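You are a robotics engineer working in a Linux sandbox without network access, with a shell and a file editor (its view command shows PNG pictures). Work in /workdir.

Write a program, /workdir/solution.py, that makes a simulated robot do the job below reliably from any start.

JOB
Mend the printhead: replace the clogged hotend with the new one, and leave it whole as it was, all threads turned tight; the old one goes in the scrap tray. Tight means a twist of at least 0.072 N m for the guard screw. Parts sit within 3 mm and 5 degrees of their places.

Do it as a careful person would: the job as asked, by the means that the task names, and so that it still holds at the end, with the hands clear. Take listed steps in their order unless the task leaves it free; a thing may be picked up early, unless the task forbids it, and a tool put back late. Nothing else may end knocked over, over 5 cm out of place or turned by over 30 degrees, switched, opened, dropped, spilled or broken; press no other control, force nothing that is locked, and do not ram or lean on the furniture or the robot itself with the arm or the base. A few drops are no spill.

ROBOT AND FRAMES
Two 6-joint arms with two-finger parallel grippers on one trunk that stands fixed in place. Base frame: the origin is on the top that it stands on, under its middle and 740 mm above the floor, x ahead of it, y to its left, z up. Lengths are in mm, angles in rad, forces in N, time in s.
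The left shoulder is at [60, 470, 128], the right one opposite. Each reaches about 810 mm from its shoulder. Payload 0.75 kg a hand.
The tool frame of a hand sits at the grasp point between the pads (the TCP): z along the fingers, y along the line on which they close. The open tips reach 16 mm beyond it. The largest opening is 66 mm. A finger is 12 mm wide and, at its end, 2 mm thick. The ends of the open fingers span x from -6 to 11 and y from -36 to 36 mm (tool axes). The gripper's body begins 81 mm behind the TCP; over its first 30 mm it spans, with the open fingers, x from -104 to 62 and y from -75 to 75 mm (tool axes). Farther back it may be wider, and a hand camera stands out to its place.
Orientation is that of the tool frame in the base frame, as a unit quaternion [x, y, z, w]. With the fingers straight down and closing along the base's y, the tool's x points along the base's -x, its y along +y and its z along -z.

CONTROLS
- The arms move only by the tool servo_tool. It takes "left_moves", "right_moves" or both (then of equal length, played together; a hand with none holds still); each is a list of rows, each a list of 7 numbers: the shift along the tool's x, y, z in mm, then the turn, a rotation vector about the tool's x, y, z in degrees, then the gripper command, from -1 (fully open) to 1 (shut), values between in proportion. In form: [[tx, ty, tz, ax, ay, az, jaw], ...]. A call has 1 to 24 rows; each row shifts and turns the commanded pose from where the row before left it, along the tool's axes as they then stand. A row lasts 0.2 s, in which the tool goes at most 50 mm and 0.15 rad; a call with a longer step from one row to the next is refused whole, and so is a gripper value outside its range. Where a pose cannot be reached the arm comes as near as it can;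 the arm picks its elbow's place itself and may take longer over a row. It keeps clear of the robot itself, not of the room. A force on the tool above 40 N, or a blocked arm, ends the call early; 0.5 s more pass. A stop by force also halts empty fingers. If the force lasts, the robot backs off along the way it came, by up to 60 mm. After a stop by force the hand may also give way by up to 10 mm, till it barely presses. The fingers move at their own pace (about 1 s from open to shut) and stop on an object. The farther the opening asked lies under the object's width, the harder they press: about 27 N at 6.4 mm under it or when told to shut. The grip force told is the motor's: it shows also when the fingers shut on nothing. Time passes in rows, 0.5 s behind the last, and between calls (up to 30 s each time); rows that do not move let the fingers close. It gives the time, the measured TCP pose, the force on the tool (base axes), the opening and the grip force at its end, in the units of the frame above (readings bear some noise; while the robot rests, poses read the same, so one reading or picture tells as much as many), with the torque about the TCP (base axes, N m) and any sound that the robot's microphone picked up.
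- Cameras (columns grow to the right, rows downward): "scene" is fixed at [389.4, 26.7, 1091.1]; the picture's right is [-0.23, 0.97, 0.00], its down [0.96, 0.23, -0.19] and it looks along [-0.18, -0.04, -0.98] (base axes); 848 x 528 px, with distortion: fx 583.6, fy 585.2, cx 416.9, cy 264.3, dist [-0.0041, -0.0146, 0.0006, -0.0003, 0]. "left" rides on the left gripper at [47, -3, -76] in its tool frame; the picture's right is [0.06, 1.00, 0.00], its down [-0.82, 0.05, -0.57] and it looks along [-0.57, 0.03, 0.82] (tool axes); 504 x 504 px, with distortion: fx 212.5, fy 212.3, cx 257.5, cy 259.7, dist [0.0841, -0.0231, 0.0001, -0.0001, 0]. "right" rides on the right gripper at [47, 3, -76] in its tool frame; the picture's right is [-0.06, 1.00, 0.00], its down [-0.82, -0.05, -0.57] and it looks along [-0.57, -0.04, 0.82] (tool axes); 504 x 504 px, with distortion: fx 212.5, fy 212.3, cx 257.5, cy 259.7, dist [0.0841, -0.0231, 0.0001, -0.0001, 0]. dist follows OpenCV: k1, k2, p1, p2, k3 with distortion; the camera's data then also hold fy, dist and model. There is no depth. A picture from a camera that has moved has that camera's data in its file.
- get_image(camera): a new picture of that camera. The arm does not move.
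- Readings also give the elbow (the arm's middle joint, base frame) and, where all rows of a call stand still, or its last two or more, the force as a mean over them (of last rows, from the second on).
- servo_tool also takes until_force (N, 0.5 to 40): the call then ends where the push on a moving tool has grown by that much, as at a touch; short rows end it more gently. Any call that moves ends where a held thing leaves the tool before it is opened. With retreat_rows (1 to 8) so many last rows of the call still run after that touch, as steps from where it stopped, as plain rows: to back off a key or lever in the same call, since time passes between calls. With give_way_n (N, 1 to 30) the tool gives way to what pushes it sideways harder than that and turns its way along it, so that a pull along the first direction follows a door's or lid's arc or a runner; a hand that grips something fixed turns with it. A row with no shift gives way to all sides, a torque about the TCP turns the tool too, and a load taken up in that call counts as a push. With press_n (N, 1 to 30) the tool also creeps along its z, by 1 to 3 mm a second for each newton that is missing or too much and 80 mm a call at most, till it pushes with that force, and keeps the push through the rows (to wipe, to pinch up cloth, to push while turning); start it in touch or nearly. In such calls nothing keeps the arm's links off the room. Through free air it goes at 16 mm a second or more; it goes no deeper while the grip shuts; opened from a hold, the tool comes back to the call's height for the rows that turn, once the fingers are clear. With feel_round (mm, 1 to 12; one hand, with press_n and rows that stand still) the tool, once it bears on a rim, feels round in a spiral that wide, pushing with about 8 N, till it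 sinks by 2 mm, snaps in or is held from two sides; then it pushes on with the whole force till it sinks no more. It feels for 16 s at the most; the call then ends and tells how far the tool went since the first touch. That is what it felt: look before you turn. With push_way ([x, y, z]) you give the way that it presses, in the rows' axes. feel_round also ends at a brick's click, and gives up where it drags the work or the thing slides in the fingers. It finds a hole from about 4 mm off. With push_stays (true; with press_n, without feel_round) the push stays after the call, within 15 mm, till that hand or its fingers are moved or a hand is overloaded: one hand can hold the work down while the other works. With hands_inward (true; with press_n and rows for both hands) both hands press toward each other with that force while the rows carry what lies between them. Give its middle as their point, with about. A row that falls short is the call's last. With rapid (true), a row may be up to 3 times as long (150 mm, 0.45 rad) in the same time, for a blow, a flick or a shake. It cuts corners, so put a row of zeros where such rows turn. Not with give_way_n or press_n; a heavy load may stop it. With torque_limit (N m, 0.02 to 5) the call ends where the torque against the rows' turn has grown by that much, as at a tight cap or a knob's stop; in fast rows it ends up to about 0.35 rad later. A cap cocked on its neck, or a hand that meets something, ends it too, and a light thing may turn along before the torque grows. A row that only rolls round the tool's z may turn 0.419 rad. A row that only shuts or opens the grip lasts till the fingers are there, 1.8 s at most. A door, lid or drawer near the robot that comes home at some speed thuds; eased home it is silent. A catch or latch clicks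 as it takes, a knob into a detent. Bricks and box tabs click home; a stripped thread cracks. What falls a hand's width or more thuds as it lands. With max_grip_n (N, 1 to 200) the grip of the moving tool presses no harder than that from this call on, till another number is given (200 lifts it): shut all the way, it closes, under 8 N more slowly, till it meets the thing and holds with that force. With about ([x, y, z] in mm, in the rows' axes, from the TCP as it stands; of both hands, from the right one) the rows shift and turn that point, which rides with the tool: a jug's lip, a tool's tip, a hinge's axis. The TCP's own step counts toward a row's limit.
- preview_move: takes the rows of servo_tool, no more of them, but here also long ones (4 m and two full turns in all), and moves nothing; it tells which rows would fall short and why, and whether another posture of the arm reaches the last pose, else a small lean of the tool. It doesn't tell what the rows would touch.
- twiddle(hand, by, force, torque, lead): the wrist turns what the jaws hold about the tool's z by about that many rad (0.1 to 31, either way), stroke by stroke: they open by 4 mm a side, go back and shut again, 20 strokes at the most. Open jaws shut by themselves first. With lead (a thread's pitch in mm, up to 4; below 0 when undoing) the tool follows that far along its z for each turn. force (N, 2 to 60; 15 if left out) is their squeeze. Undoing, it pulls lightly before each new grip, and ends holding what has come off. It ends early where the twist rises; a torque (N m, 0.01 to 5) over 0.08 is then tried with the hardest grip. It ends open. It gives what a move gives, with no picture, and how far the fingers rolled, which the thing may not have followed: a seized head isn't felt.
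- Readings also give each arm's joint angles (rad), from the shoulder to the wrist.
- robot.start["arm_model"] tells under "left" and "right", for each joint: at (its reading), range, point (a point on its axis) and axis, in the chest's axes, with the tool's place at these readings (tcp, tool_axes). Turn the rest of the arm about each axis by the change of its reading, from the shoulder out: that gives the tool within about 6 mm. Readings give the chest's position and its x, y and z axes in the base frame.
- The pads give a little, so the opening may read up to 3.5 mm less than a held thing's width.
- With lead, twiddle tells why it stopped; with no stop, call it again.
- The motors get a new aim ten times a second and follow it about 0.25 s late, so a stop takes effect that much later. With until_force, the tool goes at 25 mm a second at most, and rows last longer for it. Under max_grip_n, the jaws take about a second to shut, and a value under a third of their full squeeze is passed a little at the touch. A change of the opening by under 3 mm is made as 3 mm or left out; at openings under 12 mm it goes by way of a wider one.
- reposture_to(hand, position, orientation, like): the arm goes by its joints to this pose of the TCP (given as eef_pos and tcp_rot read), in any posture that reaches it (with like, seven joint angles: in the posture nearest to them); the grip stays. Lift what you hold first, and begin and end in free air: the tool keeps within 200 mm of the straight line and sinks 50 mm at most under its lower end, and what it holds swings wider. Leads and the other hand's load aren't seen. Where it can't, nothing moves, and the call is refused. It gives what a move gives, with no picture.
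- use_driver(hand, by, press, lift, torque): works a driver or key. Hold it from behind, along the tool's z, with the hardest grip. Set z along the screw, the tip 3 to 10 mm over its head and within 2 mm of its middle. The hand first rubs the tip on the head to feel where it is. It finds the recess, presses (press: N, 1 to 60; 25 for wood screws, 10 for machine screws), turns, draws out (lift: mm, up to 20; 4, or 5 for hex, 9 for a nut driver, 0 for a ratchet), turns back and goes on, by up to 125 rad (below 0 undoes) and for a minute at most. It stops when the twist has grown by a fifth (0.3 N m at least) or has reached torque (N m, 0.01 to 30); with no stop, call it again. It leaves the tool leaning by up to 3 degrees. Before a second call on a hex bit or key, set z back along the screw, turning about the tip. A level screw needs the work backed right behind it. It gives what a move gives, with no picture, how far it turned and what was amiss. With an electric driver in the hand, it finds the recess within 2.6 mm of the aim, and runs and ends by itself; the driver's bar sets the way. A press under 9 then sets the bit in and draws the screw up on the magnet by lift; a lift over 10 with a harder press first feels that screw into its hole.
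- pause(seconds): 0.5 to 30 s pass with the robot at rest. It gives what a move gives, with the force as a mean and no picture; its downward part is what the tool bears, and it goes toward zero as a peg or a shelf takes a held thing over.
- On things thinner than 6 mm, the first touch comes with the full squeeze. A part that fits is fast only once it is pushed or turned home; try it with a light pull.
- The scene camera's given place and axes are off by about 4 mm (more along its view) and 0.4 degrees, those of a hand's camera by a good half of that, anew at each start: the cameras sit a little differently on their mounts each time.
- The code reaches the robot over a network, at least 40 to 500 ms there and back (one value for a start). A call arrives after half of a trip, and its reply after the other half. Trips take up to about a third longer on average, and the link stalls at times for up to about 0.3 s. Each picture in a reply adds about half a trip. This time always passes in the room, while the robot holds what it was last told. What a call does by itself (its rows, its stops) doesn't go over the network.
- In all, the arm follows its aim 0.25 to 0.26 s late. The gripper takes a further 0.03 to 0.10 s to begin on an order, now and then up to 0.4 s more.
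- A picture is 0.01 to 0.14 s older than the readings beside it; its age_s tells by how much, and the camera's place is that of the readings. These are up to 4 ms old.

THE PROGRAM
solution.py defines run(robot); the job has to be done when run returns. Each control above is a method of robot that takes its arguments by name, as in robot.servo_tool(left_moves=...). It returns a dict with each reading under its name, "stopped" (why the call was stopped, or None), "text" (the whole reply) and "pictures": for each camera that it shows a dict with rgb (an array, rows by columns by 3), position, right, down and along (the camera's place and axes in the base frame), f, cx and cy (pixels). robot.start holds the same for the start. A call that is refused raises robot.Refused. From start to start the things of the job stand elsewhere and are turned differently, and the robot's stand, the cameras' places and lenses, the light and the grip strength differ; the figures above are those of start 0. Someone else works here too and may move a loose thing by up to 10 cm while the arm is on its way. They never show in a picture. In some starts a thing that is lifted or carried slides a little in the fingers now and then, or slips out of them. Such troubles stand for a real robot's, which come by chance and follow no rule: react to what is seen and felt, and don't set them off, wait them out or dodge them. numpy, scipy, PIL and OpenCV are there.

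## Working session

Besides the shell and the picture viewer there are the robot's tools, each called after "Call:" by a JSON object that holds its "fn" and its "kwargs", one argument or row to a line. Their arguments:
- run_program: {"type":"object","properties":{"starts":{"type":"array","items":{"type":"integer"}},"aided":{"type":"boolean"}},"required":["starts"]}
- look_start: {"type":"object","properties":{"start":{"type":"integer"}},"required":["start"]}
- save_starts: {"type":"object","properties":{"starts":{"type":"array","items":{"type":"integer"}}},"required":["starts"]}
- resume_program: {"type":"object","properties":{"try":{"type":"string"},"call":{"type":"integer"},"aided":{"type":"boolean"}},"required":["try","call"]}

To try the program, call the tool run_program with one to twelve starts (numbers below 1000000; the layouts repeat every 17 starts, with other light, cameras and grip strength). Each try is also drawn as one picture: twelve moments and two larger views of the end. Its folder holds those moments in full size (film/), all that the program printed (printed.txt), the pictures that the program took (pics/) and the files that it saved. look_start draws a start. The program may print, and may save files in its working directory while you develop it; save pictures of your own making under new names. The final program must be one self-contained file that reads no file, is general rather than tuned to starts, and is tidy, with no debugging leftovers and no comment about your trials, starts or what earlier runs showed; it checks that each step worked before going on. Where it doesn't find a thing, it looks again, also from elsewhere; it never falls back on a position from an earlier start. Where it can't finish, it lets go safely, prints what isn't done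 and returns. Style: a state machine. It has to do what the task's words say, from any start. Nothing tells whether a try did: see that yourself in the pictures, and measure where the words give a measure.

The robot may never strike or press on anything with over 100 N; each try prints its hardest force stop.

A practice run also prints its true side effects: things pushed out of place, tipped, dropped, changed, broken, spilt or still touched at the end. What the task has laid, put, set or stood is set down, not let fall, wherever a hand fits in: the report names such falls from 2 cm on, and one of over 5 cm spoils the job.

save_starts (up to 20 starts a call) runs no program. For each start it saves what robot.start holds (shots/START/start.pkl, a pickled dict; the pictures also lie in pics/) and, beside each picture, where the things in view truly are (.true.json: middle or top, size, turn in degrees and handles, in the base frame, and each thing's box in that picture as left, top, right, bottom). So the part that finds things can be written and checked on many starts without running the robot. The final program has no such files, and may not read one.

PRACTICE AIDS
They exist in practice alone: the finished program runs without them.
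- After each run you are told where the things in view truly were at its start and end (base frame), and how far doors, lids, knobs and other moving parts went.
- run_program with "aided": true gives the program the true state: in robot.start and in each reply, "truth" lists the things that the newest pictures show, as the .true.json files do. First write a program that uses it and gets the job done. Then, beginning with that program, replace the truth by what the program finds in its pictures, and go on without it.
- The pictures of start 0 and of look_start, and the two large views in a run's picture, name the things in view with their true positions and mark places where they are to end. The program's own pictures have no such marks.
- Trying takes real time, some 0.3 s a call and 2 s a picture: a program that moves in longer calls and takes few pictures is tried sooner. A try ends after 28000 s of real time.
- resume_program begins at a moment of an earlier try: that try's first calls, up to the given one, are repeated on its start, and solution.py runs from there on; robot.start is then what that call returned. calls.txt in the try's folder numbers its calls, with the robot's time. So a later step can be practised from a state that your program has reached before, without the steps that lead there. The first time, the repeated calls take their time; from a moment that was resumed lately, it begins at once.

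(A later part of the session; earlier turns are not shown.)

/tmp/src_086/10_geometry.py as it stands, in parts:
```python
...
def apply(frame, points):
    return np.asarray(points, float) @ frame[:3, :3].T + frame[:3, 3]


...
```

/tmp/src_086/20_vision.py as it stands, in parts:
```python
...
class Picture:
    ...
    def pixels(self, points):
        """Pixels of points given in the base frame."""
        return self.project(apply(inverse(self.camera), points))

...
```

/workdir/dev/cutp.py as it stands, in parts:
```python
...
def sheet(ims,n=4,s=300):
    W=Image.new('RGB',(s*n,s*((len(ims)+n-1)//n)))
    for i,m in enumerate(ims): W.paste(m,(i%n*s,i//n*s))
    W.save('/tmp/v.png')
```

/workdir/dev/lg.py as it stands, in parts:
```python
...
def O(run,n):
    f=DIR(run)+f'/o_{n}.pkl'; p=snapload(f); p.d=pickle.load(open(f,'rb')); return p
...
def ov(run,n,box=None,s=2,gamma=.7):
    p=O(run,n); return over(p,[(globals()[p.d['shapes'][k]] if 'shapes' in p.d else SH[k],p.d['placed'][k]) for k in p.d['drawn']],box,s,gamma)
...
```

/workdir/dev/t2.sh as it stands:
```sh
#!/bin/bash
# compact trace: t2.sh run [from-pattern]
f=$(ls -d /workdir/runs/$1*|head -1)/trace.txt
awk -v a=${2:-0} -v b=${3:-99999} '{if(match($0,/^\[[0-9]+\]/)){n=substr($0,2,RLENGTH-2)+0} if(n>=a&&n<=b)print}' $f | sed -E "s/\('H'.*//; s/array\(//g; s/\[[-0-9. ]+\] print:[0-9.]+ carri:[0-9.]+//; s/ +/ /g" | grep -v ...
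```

Call:
{"fn": "run_program", "kwargs": {
  "starts": [34,35,36,37,38,39,40,41,42,43],
  "aided": true
}}

```text
start 34: the program ran to its end; ended at 1490 s after 1251 calls; force stops 0; side effects: none; picture: runs/086_start34/film.png
truly, at the start (base frame, mm): new hotend middle [114.0, -13.0, 11.0], turned 167.0 degrees; neck clamp middle [119.0, -170.0, 35.0], turned 90.0 degrees; fan duct middle [138.0, -170.0, 29.0], turned 90.0 degrees; small fan middle [141.0, -170.0, 49.0], turned 90.0 degrees; fan guard middle [138.0, -170.0, 53.0], turned 90.0 degrees; guard screw middle [119.0, -200.0, 54.0], turned 90.0 degrees; guard screw middle [119.0, -140.0, 54.0], turned 90.0 degrees; clogged hotend middle [144.0, -170.0, 23.0], turned 90.0 degrees; scrap tray top [232.0, 175.0, 4.0], turned 90.0 degrees; scrap tray middle [232.0, 175.0, 13.0], turned 90.0 degrees; cross screwdriver middle [48.0, 147.0, 101.0], turned 66.0 degrees; electric cross screwdriver middle [81.0, 223.0, 159.0], turned 66.0 degrees; printhead carriage middle [112.0, -170.0, 30.0], turned 90.0 degrees; screw block middle [252.0, -340.0, 7.0], turned 90.0 degrees; tool block middle [64.0, 184.0, 35.0], turned 66.0 degrees
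truly, at the end (base frame, mm): 
truly, parts that move: way bar (green end pushed in: it drives in; red: o slides from -5 (shut) to 5 (open) mm: -5 at the start, -5 to -5 on the way, -5 at the end; electric cross screwdriver shaft turns from 0 (shut) to 360 (open) degrees: -0 at the start, -0 to 9804.2 on the way, 9804.2 at the end
Trouble: the fan duct is not where it was
Trouble: stopped in row 6 (right hand): the held thing left the tool; the commanded pose is now the measured one
Trouble: stopped in row 1 (left hand): the held thing left the tool; the commanded pose is now the measured one
Trouble: the new hotend does not sit right
Trouble: the new hotend does not sit right
Trouble: the new hotend does not find its seat
Trouble: the new hotend does not find its seat
Trouble: the new hotend does not find its seat
Trouble: the new hotend does not find its seat
Trouble: the new hotend does not find its seat
Trouble: the right hand cannot get at the small fan
stopped
t 1490.1 calls 1251

start 35: the program ran to its end; ended at 1357 s after 841 calls; force stops 0; side effects: none; picture: runs/086_start35/film.png
truly, at the start (base frame, mm): new hotend middle [149.0, -201.0, 11.0], turned -4.0 degrees; fan duct middle [112.0, 120.0, 29.0], turned -90.0 degrees; small fan middle [109.0, 120.0, 49.0], turned -90.0 degrees; fan guard middle [112.0, 120.0, 53.0], turned -90.0 degrees; clogged hotend middle [106.0, 120.0, 23.0], turned -90.0 degrees; scrap tray top [18.0, -225.0, 4.0], turned -90.0 degrees; cross screwdriver middle [296.0, -169.0, 101.0], turned -103.0 degrees; electric cross screwdriver middle [278.0, -250.0, 159.0], turned -103.0 degrees; way bar (green end pushed in: it drives in; red: o middle [282.0, -252.0, 108.0], slid to -5.0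 (shut -5.0, open 5.0); tool block middle [286.0, -209.0, 35.0], turned -103.0 degrees; leaflet middle [435.0, 142.0, 133.0], turned -81.0 degrees; printhead carriage middle [138.0, 120.0, 30.0], turned -90.0 degrees; scrap tray middle [18.0, -225.0, 13.0], turned -90.0 degrees; screw block middle [-2.0, 290.0, 7.0], turned -90.0 degrees
truly, at the end (base frame, mm): new hotend middle [106.0, 120.0, 23.0], turned -91.0 degrees; fan duct middle [112.0, 119.0, 29.0], turned -90.0 degrees; small fan middle [109.0, 119.0, 49.0], turned -90.0 degrees; fan guard middle [113.0, 119.0, 53.0], turned -90.0 degrees; guard screw middle [131.0, 150.0, 54.0], turned -146.0 degrees; guard screw middle [131.0, 90.0, 54.0], turned 54.0 degrees; clogged hotend middle [13.0, -220.0, 15.0], turned 2.0 degrees; scrap tray top [18.0, -225.0, 4.0], turned -90.0 degrees; electric cross screwdriver middle [279.0, -248.0, 159.0], turned -102.0 degrees; way bar (green end pushed in: it drives in; red: o middle [283.0, -250.0, 108.0], slid to -5.0 (shut -5.0, open 5.0); cross screwdriver middle [297.0, -169.0, 101.0], turned -103.0 degrees; electric cross screwdriver shaft middle [278.0, -250.0, 55.0], turned to 10960.6 degrees (shut 0.0, open 360.0); tool block middle [287.0, -209.0, 35.0], turned -103.0 degrees; printhead carriage middle [138.0, 120.0, 30.0], turned -90.0 degrees; scrap tray middle [18.0, -225.0, 13.0], turned -90.0 degrees; screw block middle [-2.0, 290.0, 7.0], turned -90.0 degrees
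truly, parts that move: way bar (green end pushed in: it drives in; red: o slides from -5 (shut) to 5 (open) mm: -5 at the start, -5 to 5 on the way, -5 at the end; electric cross screwdriver shaft turns from 0 (shut) to 360 (open) degrees: -0 at the start, -0 to 15501.1 on the way, 10960.6 at the end
Trouble: the left guard screw is not loose yet
Done: the new hotend is in, the guard screws are tight, and the clogged hotend lies in the scrap tray.
t 1357.0 calls 841

start 36: the program ran to its end; ended at 1618 s after 999 calls; force stops 0; side effects: none; picture: runs/086_start36/film.png
truly, at the start (base frame, mm): new hotend middle [41.0, -123.0, 11.0], turned -133.0 degrees; fan duct middle [162.0, 70.0, 29.0], turned -90.0 degrees; small fan middle [159.0, 70.0, 49.0], turned -90.0 degrees; fan guard middle [162.0, 70.0, 53.0], turned -90.0 degrees; guard screw middle [181.0, 100.0, 54.0], turned -90.0 degrees; guard screw middle [181.0, 40.0, 54.0], turned -90.0 degrees; clogged hotend middle [156.0, 70.0, 23.0], turned -90.0 degrees; scrap tray top [68.0, -275.0, 4.0], turned -90.0 degrees; electric cross screwdriver middle [247.0, -191.0, 159.0], turned -111.0 degrees; cross screwdriver middle [276.0, -113.0, 101.0], turned -111.0 degrees; way bar (green end pushed in: it drives in; red: o middle [252.0, -193.0, 108.0], slid to -5.0 (shut -5.0, open 5.0); leaflet middle [482.0, 96.0, 133.0], turned -84.0 degrees; tool block middle [261.0, -151.0, 35.0], turned -111.0 degrees; printhead carriage middle [188.0, 70.0, 30.0], turned -90.0 degrees; screw block middle [48.0, 240.0, 7.0], turned -90.0 degrees; scrap tray middle [68.0, -275.0, 13.0], turned -90.0 degrees
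truly, at the end (base frame, mm): new hotend middle [156.0, 70.0, 23.0], turned -90.0 degrees; neck clamp middle [181.0, 70.0, 35.0], turned -90.0 degrees; fan duct middle [162.0, 69.0, 29.0], turned -90.0 degrees; small fan middle [159.0, 69.0, 49.0], turned -90.0 degrees; fan guard middle [162.0, 69.0, 53.0], turned -90.0 degrees; guard screw middle [181.0, 100.0, 54.0], turned -133.0 degrees; guard screw middle [181.0, 40.0, 54.0], turned -167.0 degrees; clogged hotend middle [70.0, -263.0, 15.0], turned 30.0 degrees; scrap tray top [68.0, -274.0, 4.0], turned -90.0 degrees; electric cross screwdriver middle [245.0, -188.0, 159.0], turned -110.0 degrees; way bar (green end pushed in: it drives in; red: o middle [250.0, -191.0, 109.0], slid to -5.0 (shut -5.0, open 5.0); cross screwdriver middle [276.0, -113.0, 101.0], turned -111.0 degrees; scrap tray middle [68.0, -274.0, 13.0], turned -90.0 degrees; screw block middle [48.0, 240.0, 7.0], turned -90.0 degrees; tool block middle [262.0, -151.0, 35.0], turned -111.0 degrees; printhead carriage middle [188.0, 70.0, 30.0], turned -90.0 degrees
truly, parts that move: way bar (green end pushed in: it drives in; red: o slides from -5 (shut) to 5 (open) mm: -5 at the start, -5 to 5 on the way, -5 at the end; electric cross screwdriver shaft turns from 0 (shut) to 360 (open) degrees: -0 at the start, -0 to 29166.6 on the way, 24556.7 at the end
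Trouble: the left guard screw is not loose yet
Trouble: the left guard screw is not loose yet
Trouble: the driver's bar did not switch
Done: the new hotend is in, the guard screws are tight, and the clogged hotend lies in the scrap tray.
t 1618.1 calls 999

start 37: the program ran to its end; ended at 1074 s after 767 calls; force stops 0; side effects: none; picture: runs/086_start37/film.png
truly, at the start (base frame, mm): new hotend middle [200.0, 10.0, 11.0], turned 134.0 degrees; fan duct middle [88.0, -120.0, 29.0], turned 90.0 degrees; small fan middle [91.0, -120.0, 49.0], turned 90.0 degrees; fan guard middle [88.0, -120.0, 53.0], turned 90.0 degrees; guard screw middle [69.0, -150.0, 54.0], turned 90.0 degrees; guard screw middle [69.0, -90.0, 54.0], turned 90.0 degrees; clogged hotend middle [94.0, -120.0, 23.0], turned 90.0 degrees; scrap tray top [182.0, 225.0, 4.0], turned 90.0 degrees; screw block middle [202.0, -290.0, 7.0], turned 90.0 degrees; scrap tray middle [182.0, 225.0, 13.0], turned 90.0 degrees; printhead carriage middle [62.0, -120.0, 30.0], turned 90.0 degrees; cross screwdriver middle [-26.0, 187.0, 101.0], turned 87.0 degrees; electric cross screwdriver middle [-22.0, 270.0, 159.0], turned 87.0 degrees; tool block middle [-24.0, 228.0, 35.0], turned 87.0 degrees; way bar (green end pushed in: it drives in; red: o middle [-27.0, 271.0, 108.0], slid to -5.0 (shut -5.0, open 5.0); electric cross screwdriver shaft middle [-21.0, 270.0, 55.0], turned to -0.0 degrees (shut 0.0, open 360.0)
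truly, at the end (base frame, mm): new hotend middle [200.0, 10.0, 11.0], turned 134.0 degrees; neck clamp middle [69.0, -119.0, 35.0], turned 90.0 degrees; fan duct middle [88.0, -120.0, 29.0], turned 90.0 degrees; small fan middle [91.0, -120.0, 49.0], turned 90.0 degrees; fan guard middle [88.0, -120.0, 54.0], turned 90.0 degrees; guard screw middle [69.0, -150.0, 58.0], turned -68.0 degrees; guard screw middle [69.0, -90.0, 58.0], turned 120.0 degrees; clogged hotend middle [94.0, -120.0, 23.0], turned 88.0 degrees; scrap tray top [182.0, 225.0, 4.0], turned 90.0 degrees; electric cross screwdriver middle [-21.0, 273.0, 159.0], turned 86.0 degrees; cross screwdriver middle [-26.0, 189.0, 101.0], turned 87.0 degrees; way bar (green end pushed in: it drives in; red: o middle [-26.0, 273.0, 109.0], slid to -5.0 (shut -5.0, open 5.0); electric cross screwdriver shaft middle [-21.0, 273.0, 55.0], turned to 33309.0 degrees (shut 0.0, open 360.0); tool block middle [-24.0, 230.0, 35.0], turned 87.0 degrees; scrap tray middle [182.0, 225.0, 13.0], turned 90.0 degrees; screw block middle [202.0, -290.0, 7.0], turned 90.0 degrees
truly, parts that move: way bar (green end pushed in: it drives in; red: o slides from -5 (shut) to 5 (open) mm: -5 at the start, -5 to -5 on the way, -5 at the end; electric cross screwdriver shaft turns from 0 (shut) to 360 (open) degrees: -0 at the start, -0 to 33309 on the way, 33309 at the end
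Trouble: the right guard screw is not loose yet
Trouble: the right guard screw is not loose yet
Trouble: the bit sticks in the screw
Trouble: the bit sticks in the screw
Trouble: the left hand out of reach, approached as far as the arm can
Trouble: the right guard screw is not loose yet
Trouble: the right guard screw is not loose yet
Trouble: the bit sticks in the screw
Not done: unscrew, guard_off, duct_off, clamp_off, old_out, scrap, new_in, clamp_on, duct_on, fan_on, guard_on, tighten, finish
t 1074.3 calls 767

start 38: the program ran to its end; ended at 1100 s after 744 calls; force stops 0; side effects: none; picture: runs/086_start38/film.png
truly, at the start (base frame, mm): new hotend middle [107.0, 31.0, 11.0], turned 20.0 degrees; fan duct middle [62.0, 170.0, 29.0], turned -90.0 degrees; small fan middle [59.0, 170.0, 49.0], turned -90.0 degrees; fan guard middle [62.0, 170.0, 53.0], turned -90.0 degrees; clogged hotend middle [56.0, 170.0, 23.0], turned -90.0 degrees; scrap tray top [34.0, -134.0, 4.0], turned -15.0 degrees; leaflet middle [298.0, 226.0, 133.0], turned -85.0 degrees; electric cross screwdriver middle [195.0, -162.0, 159.0], turned -92.0 degrees; printhead carriage middle [88.0, 170.0, 30.0], turned -90.0 degrees; tool block middle [196.0, -120.0, 35.0], turned -92.0 degrees; cross screwdriver middle [197.0, -79.0, 101.0], turned -92.0 degrees
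truly, at the end (base frame, mm): new hotend middle [56.0, 169.0, 23.0], turned -90.0 degrees; neck clamp middle [81.0, 170.0, 35.0], turned -90.0 degrees; fan duct middle [62.0, 169.0, 29.0], turned -90.0 degrees; small fan middle [59.0, 169.0, 49.0], turned -90.0 degrees; fan guard middle [62.0, 169.0, 53.0], turned -90.0 degrees; guard screw middle [81.0, 200.0, 54.0], turned -161.0 degrees; guard screw middle [81.0, 140.0, 54.0], turned -13.0 degrees; clogged hotend middle [33.0, -133.0, 15.0], turned 165.0 degrees; scrap tray top [34.0, -134.0, 4.0], turned -15.0 degrees; electric cross screwdriver middle [192.0, -162.0, 159.0], turned -106.0 degrees; way bar (green end pushed in: it drives in; red: o middle [198.0, -163.0, 109.0], slid to -5.0 (shut -5.0, open 5.0); cross screwdriver middle [198.0, -78.0, 101.0], turned -92.0 degrees; leaflet middle [298.0, 226.0, 133.0], turned -85.0 degrees; electric cross screwdriver shaft middle [194.0, -162.0, 55.0], turned to 5225.8 degrees (shut 0.0, open 360.0); printhead carriage middle [88.0, 170.0, 30.0], turned -90.0 degrees; tool block middle [196.0, -120.0, 35.0], turned -92.0 degrees
truly, parts that move: way bar (green end pushed in: it drives in; red: o slides from -5 (shut) to 5 (open) mm: -5 at the start, -5 to 5 on the way, -5 at the end; electric cross screwdriver shaft turns from 0 (shut) to 360 (open) degrees: -0 at the start, -0 to 9703 on the way, 5225.8 at the end
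Trouble: the clogged hotend is not where it was
Done: the new hotend is in, the guard screws are tight, and the clogged hotend lies in the scrap tray.
t 1100.3 calls 744

start 39: the program ran to its end; ended at 2282 s after 1251 calls; force stops 0; side effects: ph fan is still touched; picture: runs/086_start39/film.png
truly, at the start (base frame, mm): new hotend middle [142.0, -125.0, 11.0], turned 83.0 degrees; neck clamp middle [181.0, 70.0, 35.0], turned -90.0 degrees; fan duct middle [162.0, 70.0, 29.0], turned -90.0 degrees; small fan middle [159.0, 70.0, 49.0], turned -90.0 degrees; fan guard middle [162.0, 70.0, 53.0], turned -90.0 degrees; guard screw middle [181.0, 100.0, 54.0], turned -90.0 degrees; guard screw middle [181.0, 40.0, 54.0], turned -90.0 degrees; clogged hotend middle [156.0, 70.0, 23.0], turned -90.0 degrees; scrap tray top [68.0, -275.0, 4.0], turned -90.0 degrees; cross screwdriver middle [288.0, -224.0, 101.0], turned -53.0 degrees; electric cross screwdriver middle [339.0, -290.0, 159.0], turned -53.0 degrees; way bar (green end pushed in: it drives in; red: o middle [342.0, -288.0, 108.0], slid to -5.0 (shut -5.0, open 5.0); tool block middle [312.0, -257.0, 35.0], turned -53.0 degrees; electric cross screwdriver shaft middle [338.0, -291.0, 55.0], turned to -0.0 degrees (shut 0.0, open 360.0); leaflet middle [491.0, 71.0, 133.0], turned -92.0 degrees; printhead carriage middle [188.0, 70.0, 30.0], turned -90.0 degrees
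truly, at the end (base frame, mm): new hotend middle [157.0, 70.0, 23.0], turned -90.0 degrees; neck clamp middle [182.0, 69.0, 35.0], turned -90.0 degrees; fan duct middle [163.0, 69.0, 29.0], turned -89.0 degrees; small fan middle [154.0, 62.0, 53.0], turned -92.0 degrees; fan guard middle [131.0, 207.0, 3.0], turned -90.0 degrees; guard screw middle [150.0, 237.0, 7.0], turned -52.0 degrees; guard screw middle [150.0, 177.0, 7.0], turned 115.0 degrees; clogged hotend middle [70.0, -279.0, 15.0], turned 149.0 degrees; scrap tray top [68.0, -275.0, 4.0], turned -90.0 degrees; printhead carriage middle [188.0, 70.0, 30.0], turned -90.0 degrees; screw block middle [48.0, 241.0, 7.0], turned -90.0 degrees; cross screwdriver middle [288.0, -224.0, 101.0], turned -53.0 degrees; electric cross screwdriver middle [340.0, -290.0, 159.0], turned -66.0 degrees; way bar (green end pushed in: it drives in; red: o middle [344.0, -289.0, 108.0], slid to -5.0 (shut -5.0, open 5.0); leaflet middle [491.0, 71.0, 133.0], turned -92.0 degrees; scrap tray middle [68.0, -275.0, 13.0], turned -90.0 degrees
truly, parts that move: way bar (green end pushed in: it drives in; red: o slides from -5 (shut) to 5 (open) mm: -5 at the start, -5 to -5 on the way, -5 at the end; electric cross screwdriver shaft turns from 0 (shut) to 360 (open) degrees: -0 at the start, -0 to 10255.6 on the way, 10255.6 at the end
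Trouble: the fan duct has slipped from the fingers
Trouble: the clogged hotend is not where it was
Trouble: the small fan does not find its seat
Trouble: the small fan does not find its seat
Trouble: the small fan does not find its seat
Trouble: the small fan does not find its seat
Trouble: the small fan does not find its seat
Trouble: the small fan does not sit right
stopped
t 2282.4 calls 1251

start 40: the program ran to its end; ended at 1568 s after 1078 calls; force stops 0; side effects: none; picture: runs/086_start40/film.png
truly, at the start (base frame, mm): new hotend middle [216.0, -60.0, 11.0], turned -126.0 degrees; neck clamp middle [131.0, 70.0, 35.0], turned -90.0 degrees; fan duct middle [112.0, 70.0, 29.0], turned -90.0 degrees; small fan middle [109.0, 70.0, 49.0], turned -90.0 degrees; fan guard middle [112.0, 70.0, 53.0], turned -90.0 degrees; guard screw middle [131.0, 100.0, 54.0], turned -90.0 degrees; guard screw middle [131.0, 40.0, 54.0], turned -90.0 degrees; clogged hotend middle [106.0, 70.0, 23.0], turned -90.0 degrees; scrap tray top [18.0, -275.0, 4.0], turned -90.0 degrees; electric cross screwdriver middle [148.0, -243.0, 159.0], turned -94.0 degrees; cross screwdriver middle [152.0, -160.0, 101.0], turned -94.0 degrees; leaflet middle [426.0, 11.0, 133.0], turned -78.0 degrees; way bar (green end pushed in: it drives in; red: o middle [153.0, -244.0, 108.0], slid to -5.0 (shut -5.0, open 5.0); tool block middle [150.0, -201.0, 35.0], turned -94.0 degrees; printhead carriage middle [138.0, 70.0, 30.0], turned -90.0 degrees; scrap tray middle [18.0, -275.0, 13.0], turned -90.0 degrees
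truly, at the end (base frame, mm): new hotend middle [106.0, 69.0, 23.0], turned 90.0 degrees; neck clamp middle [130.0, 70.0, 35.0], turned -90.0 degrees; fan duct middle [111.0, 69.0, 29.0], turned -90.0 degrees; small fan middle [108.0, 70.0, 49.0], turned -90.0 degrees; fan guard middle [111.0, 70.0, 53.0], turned -90.0 degrees; guard screw middle [131.0, 100.0, 54.0], turned -8.0 degrees; guard screw middle [131.0, 40.0, 54.0], turned 105.0 degrees; clogged hotend middle [13.0, -259.0, 15.0], turned -30.0 degrees; scrap tray top [18.0, -274.0, 4.0], turned -90.0 degrees; electric cross screwdriver middle [148.0, -240.0, 159.0], turned -102.0 degrees; way bar (green end pushed in: it drives in; red: o middle [153.0, -242.0, 109.0], slid to -5.0 (shut -5.0, open 5.0); cross screwdriver middle [153.0, -159.0, 101.0], turned -93.0 degrees; tool block middle [150.0, -200.0, 35.0], turned -93.0 degrees; scrap tray middle [18.0, -274.0, 13.0], turned -90.0 degrees; screw block middle [-2.0, 240.0, 7.0], turned -90.0 degrees; printhead carriage middle [138.0, 70.0, 30.0], turned -90.0 degrees
truly, parts that move: way bar (green end pushed in: it drives in; red: o slides from -5 (shut) to 5 (open) mm: -5 at the start, -5 to 5 on the way, -5 at the end; electric cross screwdriver shaft turns from 0 (shut) to 360 (open) degrees: -0 at the start, -0 to 9556.4 on the way, 5112.9 at the end
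Trouble: the fan duct has slipped from the fingers
Trouble: stopped in row 1 (left hand): the held thing left the tool; the commanded pose is now the measured one
Trouble: stopped in row 3 (left hand): the held thing left the tool; the commanded pose is now the measured one
Trouble: the left hand cannot get at the fan duct
Trouble: the left hand cannot get at the fan duct
Trouble: the left hand cannot get at the fan duct
Trouble: the left hand cannot get at the fan duct
Done: the new hotend is in, the guard screws are tight, and the clogged hotend lies in the scrap tray.
t 1568.0 calls 1077

start 41: the program ran to its end; ended at 1201 s after 767 calls; force stops 0; side effects: none; picture: runs/086_start41/film.png
truly, at the start (base frame, mm): new hotend middle [111.0, -82.0, 11.0], turned 61.0 degrees; fan duct middle [162.0, 70.0, 29.0], turned -90.0 degrees; small fan middle [159.0, 70.0, 49.0], turned -90.0 degrees; fan guard middle [162.0, 70.0, 53.0], turned -90.0 degrees; guard screw middle [181.0, 100.0, 54.0], turned -90.0 degrees; guard screw middle [181.0, 40.0, 54.0], turned -90.0 degrees; clogged hotend middle [156.0, 70.0, 23.0], turned -90.0 degrees; scrap tray top [126.0, -235.0, 4.0], turned -115.0 degrees; cross screwdriver middle [307.0, -222.0, 101.0], turned -79.0 degrees; electric cross screwdriver middle [324.0, -303.0, 159.0], turned -79.0 degrees; leaflet middle [443.0, 117.0, 133.0], turned -85.0 degrees; way bar (green end pushed in: it drives in; red: o middle [329.0, -303.0, 108.0], slid to -5.0 (shut -5.0, open 5.0); tool block middle [315.0, -262.0, 35.0], turned -79.0 degrees; printhead carriage middle [188.0, 70.0, 30.0], turned -90.0 degrees; scrap tray middle [126.0, -235.0, 13.0], turned -115.0 degrees; screw block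 middle [48.0, 240.0, 7.0], turned -90.0 degrees
truly, at the end (base frame, mm): new hotend middle [156.0, 70.0, 23.0], turned -90.0 degrees; fan duct middle [162.0, 69.0, 29.0], turned -90.0 degrees; small fan middle [159.0, 69.0, 49.0], turned -90.0 degrees; fan guard middle [163.0, 69.0, 53.0], turned -90.0 degrees; guard screw middle [181.0, 100.0, 54.0], turned -56.0 degrees; guard screw middle [181.0, 40.0, 54.0], turned 49.0 degrees; clogged hotend middle [124.0, -230.0, 15.0], turned -114.0 degrees; scrap tray top [126.0, -235.0, 4.0], turned -115.0 degrees; electric cross screwdriver middle [323.0, -302.0, 159.0], turned -78.0 degrees; cross screwdriver middle [307.0, -222.0, 101.0], turned -79.0 degrees; way bar (green end pushed in: it drives in; red: o middle [328.0, -302.0, 108.0], slid to -5.0 (shut -5.0, open 5.0); scrap tray middle [126.0, -235.0, 13.0], turned -115.0 degrees; screw block middle [48.0, 240.0, 7.0], turned -90.0 degrees; electric cross screwdriver shaft middle [323.0, -304.0, 55.0], turned to 8230.4 degrees (shut 0.0, open 360.0); tool block middle [315.0, -262.0, 35.0], turned -79.0 degrees; printhead carriage middle [188.0, 70.0, 30.0], turned -90.0 degrees
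truly, parts that move: way bar (green end pushed in: it drives in; red: o slides from -5 (shut) to 5 (open) mm: -5 at the start, -5 to 5 on the way, -5 at the end; electric cross screwdriver shaft turns from 0 (shut) to 360 (open) degrees: -0 at the start, -0 to 12898.8 on the way, 8230.4 at the end
Trouble: stopped in row 6 (left hand): the held thing left the tool; the commanded pose is now the measured one
Trouble: stopped in row 1 (left hand): the held thing left the tool; the commanded pose is now the measured one
Done: the new hotend is in, the guard screws are tight, and the clogged hotend lies in the scrap tray.
t 1200.6 calls 767

start 42: the program ran to its end; ended at 1602 s after 1093 calls; force stops 0; side effects: none; picture: runs/086_start42/film.png
truly, at the start (base frame, mm): new hotend middle [220.0, -10.0, 11.0], turned 38.0 degrees; fan duct middle [112.0, 120.0, 29.0], turned -90.0 degrees; small fan middle [109.0, 120.0, 49.0], turned -90.0 degrees; fan guard middle [112.0, 120.0, 53.0], turned -90.0 degrees; guard screw middle [131.0, 150.0, 54.0], turned -90.0 degrees; guard screw middle [131.0, 90.0, 54.0], turned -90.0 degrees; clogged hotend middle [106.0, 120.0, 23.0], turned -90.0 degrees; scrap tray top [18.0, -225.0, 4.0], turned -90.0 degrees; leaflet middle [413.0, 199.0, 133.0], turned -85.0 degrees; cross screwdriver middle [148.0, -131.0, 101.0], turned -76.0 degrees; electric cross screwdriver middle [169.0, -211.0, 159.0], turned -76.0 degrees; printhead carriage middle [138.0, 120.0, 30.0], turned -90.0 degrees; tool block middle [158.0, -171.0, 35.0], turned -76.0 degrees; scrap tray middle [18.0, -225.0, 13.0], turned -90.0 degrees
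truly, at the end (base frame, mm): new hotend middle [106.0, 120.0, 23.0], turned -90.0 degrees; fan duct middle [112.0, 119.0, 29.0], turned -90.0 degrees; small fan middle [109.0, 119.0, 49.0], turned -90.0 degrees; fan guard middle [112.0, 119.0, 53.0], turned -89.0 degrees; guard screw middle [131.0, 150.0, 54.0], turned 133.0 degrees; guard screw middle [131.0, 90.0, 54.0], turned -52.0 degrees; clogged hotend middle [9.0, -224.0, 15.0], turned 0.0 degrees; scrap tray top [13.0, -224.0, 4.0], turned -90.0 degrees; electric cross screwdriver middle [168.0, -207.0, 159.0], turned -73.0 degrees; way bar (green end pushed in: it drives in; red: o middle [174.0, -206.0, 109.0], slid to -5.0 (shut -5.0, open 5.0); cross screwdriver middle [149.0, -127.0, 101.0], turned -74.0 degrees; tool block middle [159.0, -167.0, 35.0], turned -74.0 degrees; printhead carriage middle [138.0, 120.0, 30.0], turned -90.0 degrees; scrap tray middle [13.0, -224.0, 13.0], turned -90.0 degrees; screw block middle [-2.0, 290.0, 7.0], turned -90.0 degrees; leaflet middle [413.0, 199.0, 133.0], turned -85.0 degrees
truly, parts that move: way bar (green end pushed in: it drives in; red: o slides from -5 (shut) to 5 (open) mm: -5 at the start, -5 to 5 on the way, -5 at the end; electric cross screwdriver shaft turns from 0 (shut) to 360 (open) degrees: -0 at the start, -0 to 13062.5 on the way, 8412.4 at the end
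Trouble: the driver does not go into its hole
Trouble: the new hotend does not find its seat
Trouble: the new hotend does not find its seat
Trouble: stopped in row 4 (left hand): the held thing left the tool; the commanded pose is now the measured one
Done: the new hotend is in, the guard screws are tight, and the clogged hotend lies in the scrap tray.
t 1602.1 calls 1093

start 43: the program ran to its end; ended at 902 s after 685 calls; force stops 0; side effects: none; picture: runs/086_start43/film.png
truly, at the start (base frame, mm): new hotend middle [234.0, -46.0, 11.0], turned -57.0 degrees; neck clamp middle [181.0, 70.0, 35.0], turned -90.0 degrees; fan duct middle [162.0, 70.0, 29.0], turned -90.0 degrees; small fan middle [159.0, 70.0, 49.0], turned -90.0 degrees; fan guard middle [162.0, 70.0, 53.0], turned -90.0 degrees; guard screw middle [181.0, 100.0, 54.0], turned -90.0 degrees; clogged hotend middle [156.0, 70.0, 23.0], turned -90.0 degrees; scrap tray top [68.0, -275.0, 4.0], turned -90.0 degrees; cross screwdriver middle [186.0, -177.0, 101.0], turned -88.0 degrees; electric cross screwdriver middle [190.0, -260.0, 159.0], turned -88.0 degrees; way bar (green end pushed in: it drives in; red: o middle [195.0, -260.0, 108.0], slid to -5.0 (shut -5.0, open 5.0); leaflet middle [442.0, 22.0, 133.0], turned -96.0 degrees; printhead carriage middle [188.0, 70.0, 30.0], turned -90.0 degrees; tool block middle [188.0, -218.0, 35.0], turned -88.0 degrees; electric cross screwdriver shaft middle [189.0, -260.0, 55.0], turned to -0.0 degrees (shut 0.0, open 360.0); screw block middle [48.0, 240.0, 7.0], turned -90.0 degrees
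truly, at the end (base frame, mm): new hotend middle [156.0, 70.0, 23.0], turned -92.0 degrees; neck clamp middle [181.0, 69.0, 35.0], turned -90.0 degrees; fan duct middle [162.0, 69.0, 29.0], turned -90.0 degrees; small fan middle [159.0, 69.0, 49.0], turned -91.0 degrees; fan guard middle [121.0, 208.0, 3.0], turned 180.0 degrees; guard screw middle [147.0, 187.0, 9.0], turned -60.0 degrees; guard screw middle [92.0, 188.0, 7.0], turned -129.0 degrees; clogged hotend middle [68.0, -267.0, 15.0], turned 120.0 degrees; scrap tray top [68.0, -275.0, 4.0], turned -90.0 degrees; electric cross screwdriver middle [189.0, -258.0, 159.0], turned -86.0 degrees; cross screwdriver middle [187.0, -177.0, 101.0], turned -88.0 degrees; way bar (green end pushed in: it drives in; red: o middle [194.0, -259.0, 109.0], slid to -5.0 (shut -5.0, open 5.0); electric cross screwdriver shaft middle [189.0, -260.0, 55.0], turned to 10691.4 degrees (shut 0.0, open 360.0); tool block middle [188.0, -218.0, 35.0], turned -88.0 degrees; scrap tray middle [68.0, -275.0, 13.0], turned -90.0 degrees; screw block middle [48.0, 240.0, 7.0], turned -90.0 degrees
truly, parts that move: way bar (green end pushed in: it drives in; red: o slides from -5 (shut) to 5 (open) mm: -5 at the start, -5 to -5 on the way, -5 at the end; electric cross screwdriver shaft turns from 0 (shut) to 360 (open) degrees: -0 at the start, -0 to 10691.4 on the way, 10691.4 at the end
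Trouble: a screw does not hang in the guard
Trouble: a screw does not hang in the guard
Trouble: a screw does not hang in the guard
Trouble: a screw does not hang in the guard
Trouble: a screw does not hang in the guard
Trouble: a screw does not hang in the guard
Trouble: a screw does not hang in the guard
Trouble: a screw does not hang in the guard
Not done: guard_on, tighten, finish
t 901.7 calls 685
```

```bash
cd /workdir; for r in 35 36 37; do echo "-- $r"; dev/t2.sh 086_start$r 0 420 230 | grep "\-> \|##\|turn_screw\|===" | grep -v "draw_off\|=== take_dr\|=== stow" | sed -E "s/\[\(\[/(/g; s/\.0//g" | head -34 | cut -c1-190; done
```

```text
-- 35
=== survey call 0 t=0
=== calibrate call 12 t=20
=== unscrew call 48 t=86
[68] t=121 > turn_screw right guard screw 
 -> set_bit True bit 0.2
 -> run_driver True bit 4.5
 -> draw_bit None (131, 150, 54], -90, 0), ([131, 90, 58], -155, 0)] bit 9.3
[104] t=178 > turn_screw left guard screw 
 -> set_bit True bit 1.7
 -> run_driver True bit 4.7
 -> draw_bit None (131, 149, 58], 154, 0), ([131, 90, 58], -155, 0)] bit 13.1
 -> guard_gap 0.8 h 0.6 -29 0 49 y-90 t0 | -26 0 54 y-90 t0 | -7 29 58 y154 t0 | -7 -30 58 y-155 t0
 -> [(np.float64(-0.2), 'unknown'), (np.float64(4.5), 'loose')] (131, 149, 58], 154, 0), ([131, 90, 58], -155, 0)]
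[169] ## Trouble: the left guard screw is not loose yet
=== recover call 169 t=285
=== unscrew call 180 t=301
[198] t=332 > turn_screw left guard screw 
 -> set_bit False bit 6.4
 -> draw_bit None (131, 150, 58], -160, 0), ([131, 90, 58], -155, 0)] bit 12.5
 -> set_bit True bit 5.9
 -> run_driver True bit 4.8
 -> draw_bit None (131, 150, 58], -27, 0), ([131, 90, 58], -155, 0)] bit 8.6
 -> guard_gap 0.7 h 0.6 -29 0 49 y-90 t0 | -25 0 54 y-90 t0 | -7 30 58 y-27 t0 | -7 -30 58 y-155 t0
 -> [(np.float64(4.1), 'loose'), (np.float64(4.7), 'loose')] (131, 150, 58], -27, 0), ([131, 90, 58], -155, 0)]
=== guard_off call 285 t=479
=== duct_off call 328 t=539
=== clamp_off call 361 t=593
=== old_out call 394 t=652
=== scrap call 418 t=684
-- 36
=== survey call 0 t=0
=== calibrate call 12 t=20
=== unscrew call 48 t=86
[67] t=120 > turn_screw right guard screw 
 -> set_bit True bit 0.7
 -> run_driver True bit 4.3
 -> draw_bit None (181, 100, 54], -90, 0), ([181, 40, 58], -43, 0)] bit 10.6
[103] t=176 > turn_screw left guard screw 
 -> set_bit True bit 1.1
 -> run_driver True bit 4.6
 -> draw_bit None (181, 100, 58], 64, 0), ([181, 40, 58], -43, 0)] bit 10.9
 -> guard_gap 0.5 h 0.5 -29 0 49 y-90 t0 | -26 0 54 y-90 t0 | -7 30 58 y64 t0 | -7 -30 58 y-43 t0
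 -> [(np.float64(0), 'unknown'), (np.float64(4.7), 'loose')] (181, 100, 58], 64, 0), ([181, 40, 58], -43, 0)]
[160] ## Trouble: the left guard screw is not loose yet
=== recover call 160 t=272
=== unscrew call 171 t=289
[189] t=320 > turn_screw left guard screw 
 -> set_bit False bit 5.2
 -> draw_bit None (181, 100, 58], -20, 0), ([181, 40, 58], -43, 0)] bit 8.4
 -> set_bit True bit 4.7
 -> run_driver True bit 4.7
 -> draw_bit None (181, 100, 58], -6, 0), ([181, 40, 58], -43, 0)] bit 11.3
 -> guard_gap 1 h 0.8 -29 0 49 y-90 t0 | -26 0 54 y-90 t0 | -7 30 58 y-6 t0 | -7 -30 58 y-43 t0
 -> [(np.float64(-0.4), 'unknown'), (np.float64(5), 'loose')] (181, 100, 58], -6, 0), ([181, 40, 58], -43, 0)]
[270] ## Trouble: the left guard screw is not loose yet
=== recover call 270 t=451
=== unscrew call 281 t=467
[300] t=499 > turn_screw left guard screw 
 -> set_bit False bit 5.5
 -> draw_bit None (181, 100, 58], 89, 0), ([181, 40, 58], -43, 0)] bit 12
 -> set_bit False bit 5.2
 -> draw_bit None (182, 100, 58], 178, 0), ([182, 39, 58], -43, 0)] bit 11.5
 -> set_bit True bit 5.5
 -> run_driver True bit 5.4
-- 37
=== survey call 0 t=0
=== calibrate call 12 t=16
=== unscrew call 48 t=70
[66] t=97 > turn_screw right guard screw 
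 -> set_bit True bit 1.5
 -> run_driver True bit 5.7
 -> draw_bit None (69, -150, 54], 90, 0), ([69, -90, 58], 1, 0)] bit 8.2
[100] t=142 > turn_screw left guard screw 
 -> set_bit True bit 1.8
 -> run_driver True bit 5
 -> draw_bit None (69, -149, 58], -69, 0), ([69, -89, 58], 1, 0)] bit 9.3
 -> guard_gap 0.5 h 0.3 29 0 49 y90 t0 | 26 0 54 y90 t0 | 7 -29 58 y-69 t0 | 7 31 58 y1 t0
 -> [(np.float64(4.2), 'loose'), (np.float64(-1.3), 'unknown')] (69, -149, 58], -69, 0), ([69, -89, 58], 1, 0)]
[163] ## Trouble: the right guard screw is not loose yet
=== recover call 163 t=235
=== unscrew call 176 t=257
[196] t=286 > turn_screw right guard screw 
 -> set_bit False bit 5.6
 -> draw_bit None (69, -149, 58], -69, 0), ([69, -89, 58], 127, 0)] bit 9.5
 -> set_bit True bit 5.9
 -> run_driver True bit 5.6
 -> draw_bit None (69, -149, 58], -69, 0), ([69, -89, 58], -163, 0)] bit 14.2
 -> guard_gap 0.4 h 0.3 29 0 49 y90 t0 | 26 0 54 y90 t0 | 7 -29 58 y-69 t0 | 7 31 58 y-163 t0
 -> [(np.float64(4.3), 'loose'), (np.float64(-1.6), 'unknown')] (69, -149, 58], -69, 0), ([69, -89, 58], -163, 0)]
[278] ## Trouble: the right guard screw is not loose yet
=== recover call 278 t=397
=== unscrew call 289 t=411
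[308] t=437 > turn_screw right guard screw 
 -> set_bit False bit 8.1
 -> draw_bit None (69, -150, 58], -69, 0), ([69, -90, 58], 112, 0)] bit 11.8
 -> set_bit False bit 10.7
[356] -> lifted [ 0.5 0. 3.5 -0.7 -0.6 -0. ] est[ 69. -122. 33.5] true[ 62. -120. 30.] y89.6/90 t0.9/0
[359] -> lifted [ 0.4 0.3 3.6 -0.5 -0.5 -0.2] est[ 69. -122.1 33.6] true[ 62. -120. 30.] y89.4/90 t0.7/0
[362] -> lifted [ 0.4 0.4 3.4 -0.3 -0.3 -0.2] est[ 69. -122.1 33.4] true[ 62. -120. 30.] y89.5/90 t0.5/0
```

```bash
cd /workdir && diff /tmp/src_080/20_vision.py src/20_vision.py | head -60; diff /tmp/src_080/30_shapes.py src/30_shapes.py | grep -i -n "screw\|guard" ; grep -n -A32 "def inspect_guard" /tmp/src_080/60_job.py | head -40; dev/t2.sh 086_start35 160 169 200;  dev/t2.sh 086_start36 150 160 200; dev/t2.sh 086_start37 150 163 200
```

```text
9a10
> NOT_RED, NOT_BLUE = (-1.0, 1.0, 0.0), (0.0, 1.0, -1.0)
59,69d59
<     def rays(self, pixels):
<         """Unit rays, in the base frame, through pixels."""
<         lens = np.array([[self.focal[0], 0, self.centre[0]], [0, self.focal[1], self.centre[1]], [0, 0, 1]])
<         plane = cv2.undistortPoints(np.asarray(pixels, float).reshape(-1, 1, 2), lens, self.dist).reshape(-1, 2)
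<         return unit(np.c_[plane, np.ones(len(plane))]) @ self.camera[:3, :3].T
< 
<     def on_level(self, pixels, height):
<         """Where the rays through pixels meet a level plane."""
<         rays = self.rays(pixels)
<         return self.camera[:3, 3] + rays * ((height - self.camera[2, 3]) / np.minimum(rays[:, 2:], -0.02))
< 
142,143c132,133
<     its mark, a point, has the tint, and goes in steps of grain. skin lists (point, colour, least): there
<     the thing has at least so much more of that colour than the table.
---
>     its mark, a point, has the tint or lies in a gap of it no wider than hollow, and goes in steps of grain.
>     skin lists (point, colour, least): there the thing has at least so much more of that colour than the table.
146,147c136,137
<     def __init__(self, edges_from, boxes=(), mark=(0, 0, 0), tint=BRIGHT, grain=4.0, skin=()):
<         self.edges, self.skin = edges_from, skin
---
>     def __init__(self, edges_from, boxes=(), mark=(0, 0, 0), tint=BRIGHT, grain=4.0, skin=(), hollow=0):
>         self.edges, self.skin, self.hollow = edges_from, skin, hollow
165a156,159
>     def resting(self, turn):
>         """The pose in which the shape, turned so, touches the table, with its mark over the origin."""
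>         return shift(*-apply(turn, self.mark)[:2], -apply(turn, self.points)[:, 2].min()) @ turn
> 
171a166,172
> def joint_silhouette(boxes, eye, colour):
>     """The outline, as seen from eye, of several boxes of one colour taken together."""
>     rows = np.vstack([silhouette(box, 0.3, eye, colour, 3) for box in boxes])
>     beside = rows[:, :3] + 1.2 * rows[:, 3:6]
>     return rows[~Shape(None, boxes).hides(beside + 150 * unit(beside - eye), eye)]
> 
> 
229d229
<         self.spread = np.sqrt(np.diag(self.covariance))
294,295c294,295
< def search(picture, shape, height=0.0, middle=(150, 0), span=(400, 480), blockers=()):
<     """Looks for a thing that stands level within span of middle, and not behind the blockers (shape, pose).
---
> def search(picture, shape, lie, middle=(150, 0), span=(400, 480), blockers=()):
>     """Looks for a thing on the table within span of middle, and not behind the blockers (shape, pose).
297c297
<     Gives (how sure, pose) pairs, the surest first.
---
>     lie is its pose but for its place and yaw. Gives (how sure, pose) pairs, the surest first.
300c300
<     cells = grid(xs, ys, [shape.mark[2] + height]).reshape(len(xs), len(ys), 3)
---
>     cells = grid(xs, ys, apply(lie, shape.mark)[2:]).reshape(len(xs), len(ys), 3)
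312a313
>     marked = cv2.morphologyEx(marked, cv2.MORPH_CLOSE, np.ones([int(shape.hollow / shape.grain) | 1] * 2, np.uint8))
314c315
<     radius = np.abs(shape.boxes[:, :2] - shape.mark[:2, None]).max()
---
891:    def inspect_guard(self):
892-        """Looks from two sides whether the guard lies flat, and how far each screw's head stands above its tight place."""
893-        bench, near, guard = self.bench, self.near, self.guard
894-        between = apply(guard.pose, (POST_X - 10, 0, HEAD_TOP))
895-        views = bench.choose(near, ([near.facing(between, swing + side, tilt, distance) for side in (40, -40)]
896-                                    for distance in (140, 165) for tilt in (28, 18) for swing in (0, 25, -25)))
897-        if not views:
898-            raise Trouble("no clear view of the screws")
899-        guard.put(self.carriage.pose, self.carriage, (1, 1, 1.5, 0.05, 0.05, 0.02))
900-        for screw in self.screws:
901-            screw.put(self.carriage.pose @ screw.seat @ shift(0, 0, THREAD / 2), self.carriage, (0.3, 0.3, 2.5, 0.002, 0.002, 0.002))
902-        shares = []
903-        for view in views:
904-            bench.travel(near, view, FULL_OPENING)
905-            shares.append(bench.observe(near, guard, *self.screws))
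906-        gap, heights = self.guard_gap(), [screw.place[2, 3] for screw in self.screws]
907-        guard.put(self.carriage.pose, self.carriage, SEATED)
908-        for screw, height in zip(self.screws, heights):
909-            screw.on = guard
910-            contradicts = height > 2.6 if screw.state == "tight" else height < 1.6
911-            screw.stands(height, "unknown" if contradicts else screw.state)
912-        for thing in (guard, *self.screws):
913-            if max(share[thing] for share in shares) < 0.45:
914-                raise Trouble(f"the {thing.name} is not to be seen in its place")
915-        if gap > 2.3:
916-            raise Trouble("the fan guard does not lie flat")
917-
918-    # ---- when a step fails
919-
920-    def recover(self):
921-        """Notes what the hands have lost, takes them clear, and looks at everything anew."""
922-        fallen = []
923-        for arm in self.arms:
[163] obs r - drive:0.98 est[ 269.1 -248.8 7.8] true[ 277. -251. 6.] y-116.1/None t0.5/[0.01, 0.01, 1.0]
[163] t=274 > inspect_guard
[166] obs l hoten:0.14 clamp:0.12 duct:0.65 fan:0.00 guard:0.79 screw:0.60 screw:0.85 est[101.8 120.6 54.9] true[112. 120. 54.] y-89.8/-90.0 t1.4/0 
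[169] obs l hoten:0.00 clamp:0.54 duct:0.33 fan:0.44 guard:0.75 screw:0.50 screw:0.75 est[102.6 120.4 53.9] true[112. 120. 54.] y-90.2/-90.0 t1.0/0 
 -> guard_gap 0.8 h 0.6 -29 0 49 y-90 t0 | -26 0 54 y-90 t0 | -7 29 58 y154 t0 | -7 -30 58 y-155 t0
 -> [(np.float64(-0.2), 'unknown'), (np.float64(4.5), 'loose')] [([131.0, 149.0, 58.0], 154.0, 0), ([131.0, 90.0, 58.0], -155.0, 0)]
[169] ## Trouble: the left guard screw is not loose yet
=== recover call 169 t=285
[154] obs r - drive:0.91 est[ 244.8 -189.1 7.1] true[ 247. -191. 6.] y-110.7/None t1.3/[-0.01, 0.02, 1.0]
[154] t=258 > inspect_guard
[157] obs l hoten:0.06 clamp:0.00 duct:0.59 fan:0.00 guard:0.76 screw:0.65 screw:0.80 est[158.7 72.5 54.6] true[162. 70. 54.] y-89.3/-90.0 t1.2/0 
[160] obs l hoten:0.25 clamp:0.40 duct:0.52 fan:0.56 guard:0.82 screw:0.65 screw:0.80 est[159.6 72.5 53.6] true[162. 70. 54.] y-89.5/-90.0 t1.2/0 
 -> guard_gap 0.5 h 0.5 -29 0 49 y-90 t0 | -26 0 54 y-90 t0 | -7 30 58 y64 t0 | -7 -30 58 y-43 t0
 -> [(np.float64(0.0), 'unknown'), (np.float64(4.7), 'loose')] [([181.0, 100.0, 58.0], 64.0, 0), ([181.0, 40.0, 58.0], -43.0, 0)]
[160] ## Trouble: the left guard screw is not loose yet
=== recover call 160 t=272
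[157] obs l - drive:0.95 est[-12.7 269.8 7.2] true[-21. 270. 6.] y86.0/None t1.0/[0.0, 0.02, 1.0]
[157] t=221 > inspect_guard
[160] obs r hoten:0.25 clamp:0.38 duct:0.89 fan:0.00 guard:0.78 screw:0.40 screw:0.60 est[ 95.2 -122.1 54.3] true[ 88. -120. 54.] y90.0/90.0 t0.2/0 
[163] obs r hoten:0.00 clamp:0.76 duct:0.66 fan:0.00 guard:0.72 screw:0.75 screw:0.35 est[ 94.8 -121.7 53.9] true[ 88. -120. 54.] y89.9/90.0 t0.2/0 
 -> guard_gap 0.5 h 0.3 29 0 49 y90 t0 | 26 0 54 y90 t0 | 7 -29 58 y-69 t0 | 7 31 58 y1 t0
 -> [(np.float64(4.2), 'loose'), (np.float64(-1.3), 'unknown')] [([69.0, -149.0, 58.0], -69.0, 0), ([69.0, -89.0, 58.0], 1.0, 0)]
[163] ## Trouble: the right guard screw is not loose yet
=== recover call 163 t=235
```

```bash
cd /workdir && cat > /tmp/v.py <<'EOF'
import sys; sys.path.insert(0,'/workdir/dev')
from lg import *
ims=[]
for run,ns in (('086_start35',(166,169)),('086_start36',(157,160)),('086_start37',(160,163))):
  for n in ns:
    p=O(run,n)
    for nm in ('left guard screw','right guard screw'):
        c=p.pixels(apply(p.d['placed'][nm],[(0,0,61)]))[0].astype(int); r=22
        ims.append(ov(run,n,(c[0]-r,c[1]-r,c[0]+r,c[1]+r),7,0.7))
sheet(ims,4,'/tmp/v.png')
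EOF
python3 /tmp/v.py; sed -n 216,293p src/20_vision.py
```

```text
class Fit:
    """Fits the unknowns of a scene to a picture's edges.

    scene(x) lists (shape, pose in the camera's frame); x is expected within sigma of zero.
    Afterwards shown and hits count, for each shape, the edge samples that are in view and that match;
    firm counts the faint ones among these for less.
    """

    def __init__(self, picture, scene, sigma, reaches=(5, 3, 2, 1.5), start=None, blockers=()):
        self.sigma, self.blockers = np.asarray(sigma, float), blockers
        self.x = np.zeros(len(sigma)) if start is None else np.array(start, float)
        for reach in reaches:
            self.refine(picture, scene, reach)
        self.share = self.hits / np.maximum(self.shown, 1)

    def refine(self, picture, scene, reach):
        placed = scene(self.x)
        groups = visible_edges(picture, placed, self.blockers)
        self.shown = np.array([len(rows) for rows in groups])
        self.hits = self.firm = np.zeros(len(groups))
        self.covariance = np.diag(self.sigma ** 2)
        matches, heights = [], []
        for index, rows in enumerate(groups):
            if len(rows):
                spot, normal, height = find_steps(picture, placed[index][1], rows, reach)
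                found = height > 0.12
                if found.any():
                    matches.append((index, rows[found, :3], spot[found], normal[found]))
                    heights.append(height[found])
        if not matches:
            return

        def misses(x):
            frames = scene(x)
            return np.concatenate([((picture.project(apply(frames[index][1], points)) - spot) * normal).sum(1)
                                   for index, points, spot, normal in matches])

        miss = misses(self.x)
        nudges = np.diag(self.sigma * 1e-3)
        slopes = np.column_stack([misses(self.x + nudge) - miss for nudge in nudges]) * 1e3
        change, left = np.zeros(len(self.x)), miss
        for scale in np.geomspace(reach, max(0.35, reach / 6), 8):
            weight = 1 / (1 + (left / scale) ** 2) ** 2 / 0.6 ** 2
            information = slopes.T @ (slopes * weight[:, None]) + np.eye(len(self.x))
            change = -np.linalg.solve(information, slopes.T @ (weight * miss) + self.x / self.sigma)
            left = miss + slopes @ change
        self.x = self.x + change * self.sigma
        self.covariance = np.linalg.inv(information) * np.outer(self.sigma, self.sigma)
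        owner = np.concatenate([np.full(len(points), index) for index, points, _, _ in matches])
        close = np.abs(left) < 0.8
        self.hits = np.bincount(owner[close], minlength=len(groups))
        self.firm = np.bincount(owner[close], np.minimum(np.concatenate(heights)[close] / 0.45, 1), len(groups))


def contrast(picture, shape, frames, width):
    """How well the shape's colours stand out at each of some like poses (given in the camera's frame)."""
    frames = np.asarray(frames)
    rows = shape.own_edges(inverse(frames[0])[:3, 3])
    if not len(rows):
        return np.zeros(len(frames))
    rows = rows[::1 + len(rows) // 120]
    turns, places = frames[:, :3, :3].transpose(0, 2, 1), frames[:, None, :3, 3]
    inner = picture.project((rows[:, :3] - width * rows[:, 3:6]) @ turns + places)
    outer = picture.project((rows[:, :3] + width * rows[:, 3:6]) @ turns + places)
    step = ((sample(picture.log, inner) - sample(picture.log, outer)) * rows[:, 9:]).sum(2)
    return (np.clip(step, -0.15, 0.4) * sample(picture.clear, inner) * sample(picture.clear, outer)).mean(1)


def scatter(picture, shape, frame_at, width):
    """Of the poses frame_at(x), x being six unknowns of about 1, the one where the shape stands out best."""
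    dice, best = np.random.default_rng(0), np.zeros(6)
    for spread in (1.3, 0.5, 0.17):
        tries = best + spread * np.vstack([np.zeros(6), dice.normal(size=(1200, 6))])
        scores = contrast(picture, shape, [frame_at(x) for x in tries], np.clip(width * spread, 1.3, 1.3 * shape.grain))
        best = tries[(scores - 0.0015 * (tries ** 2).sum(1)).argmax()]
    return best
```

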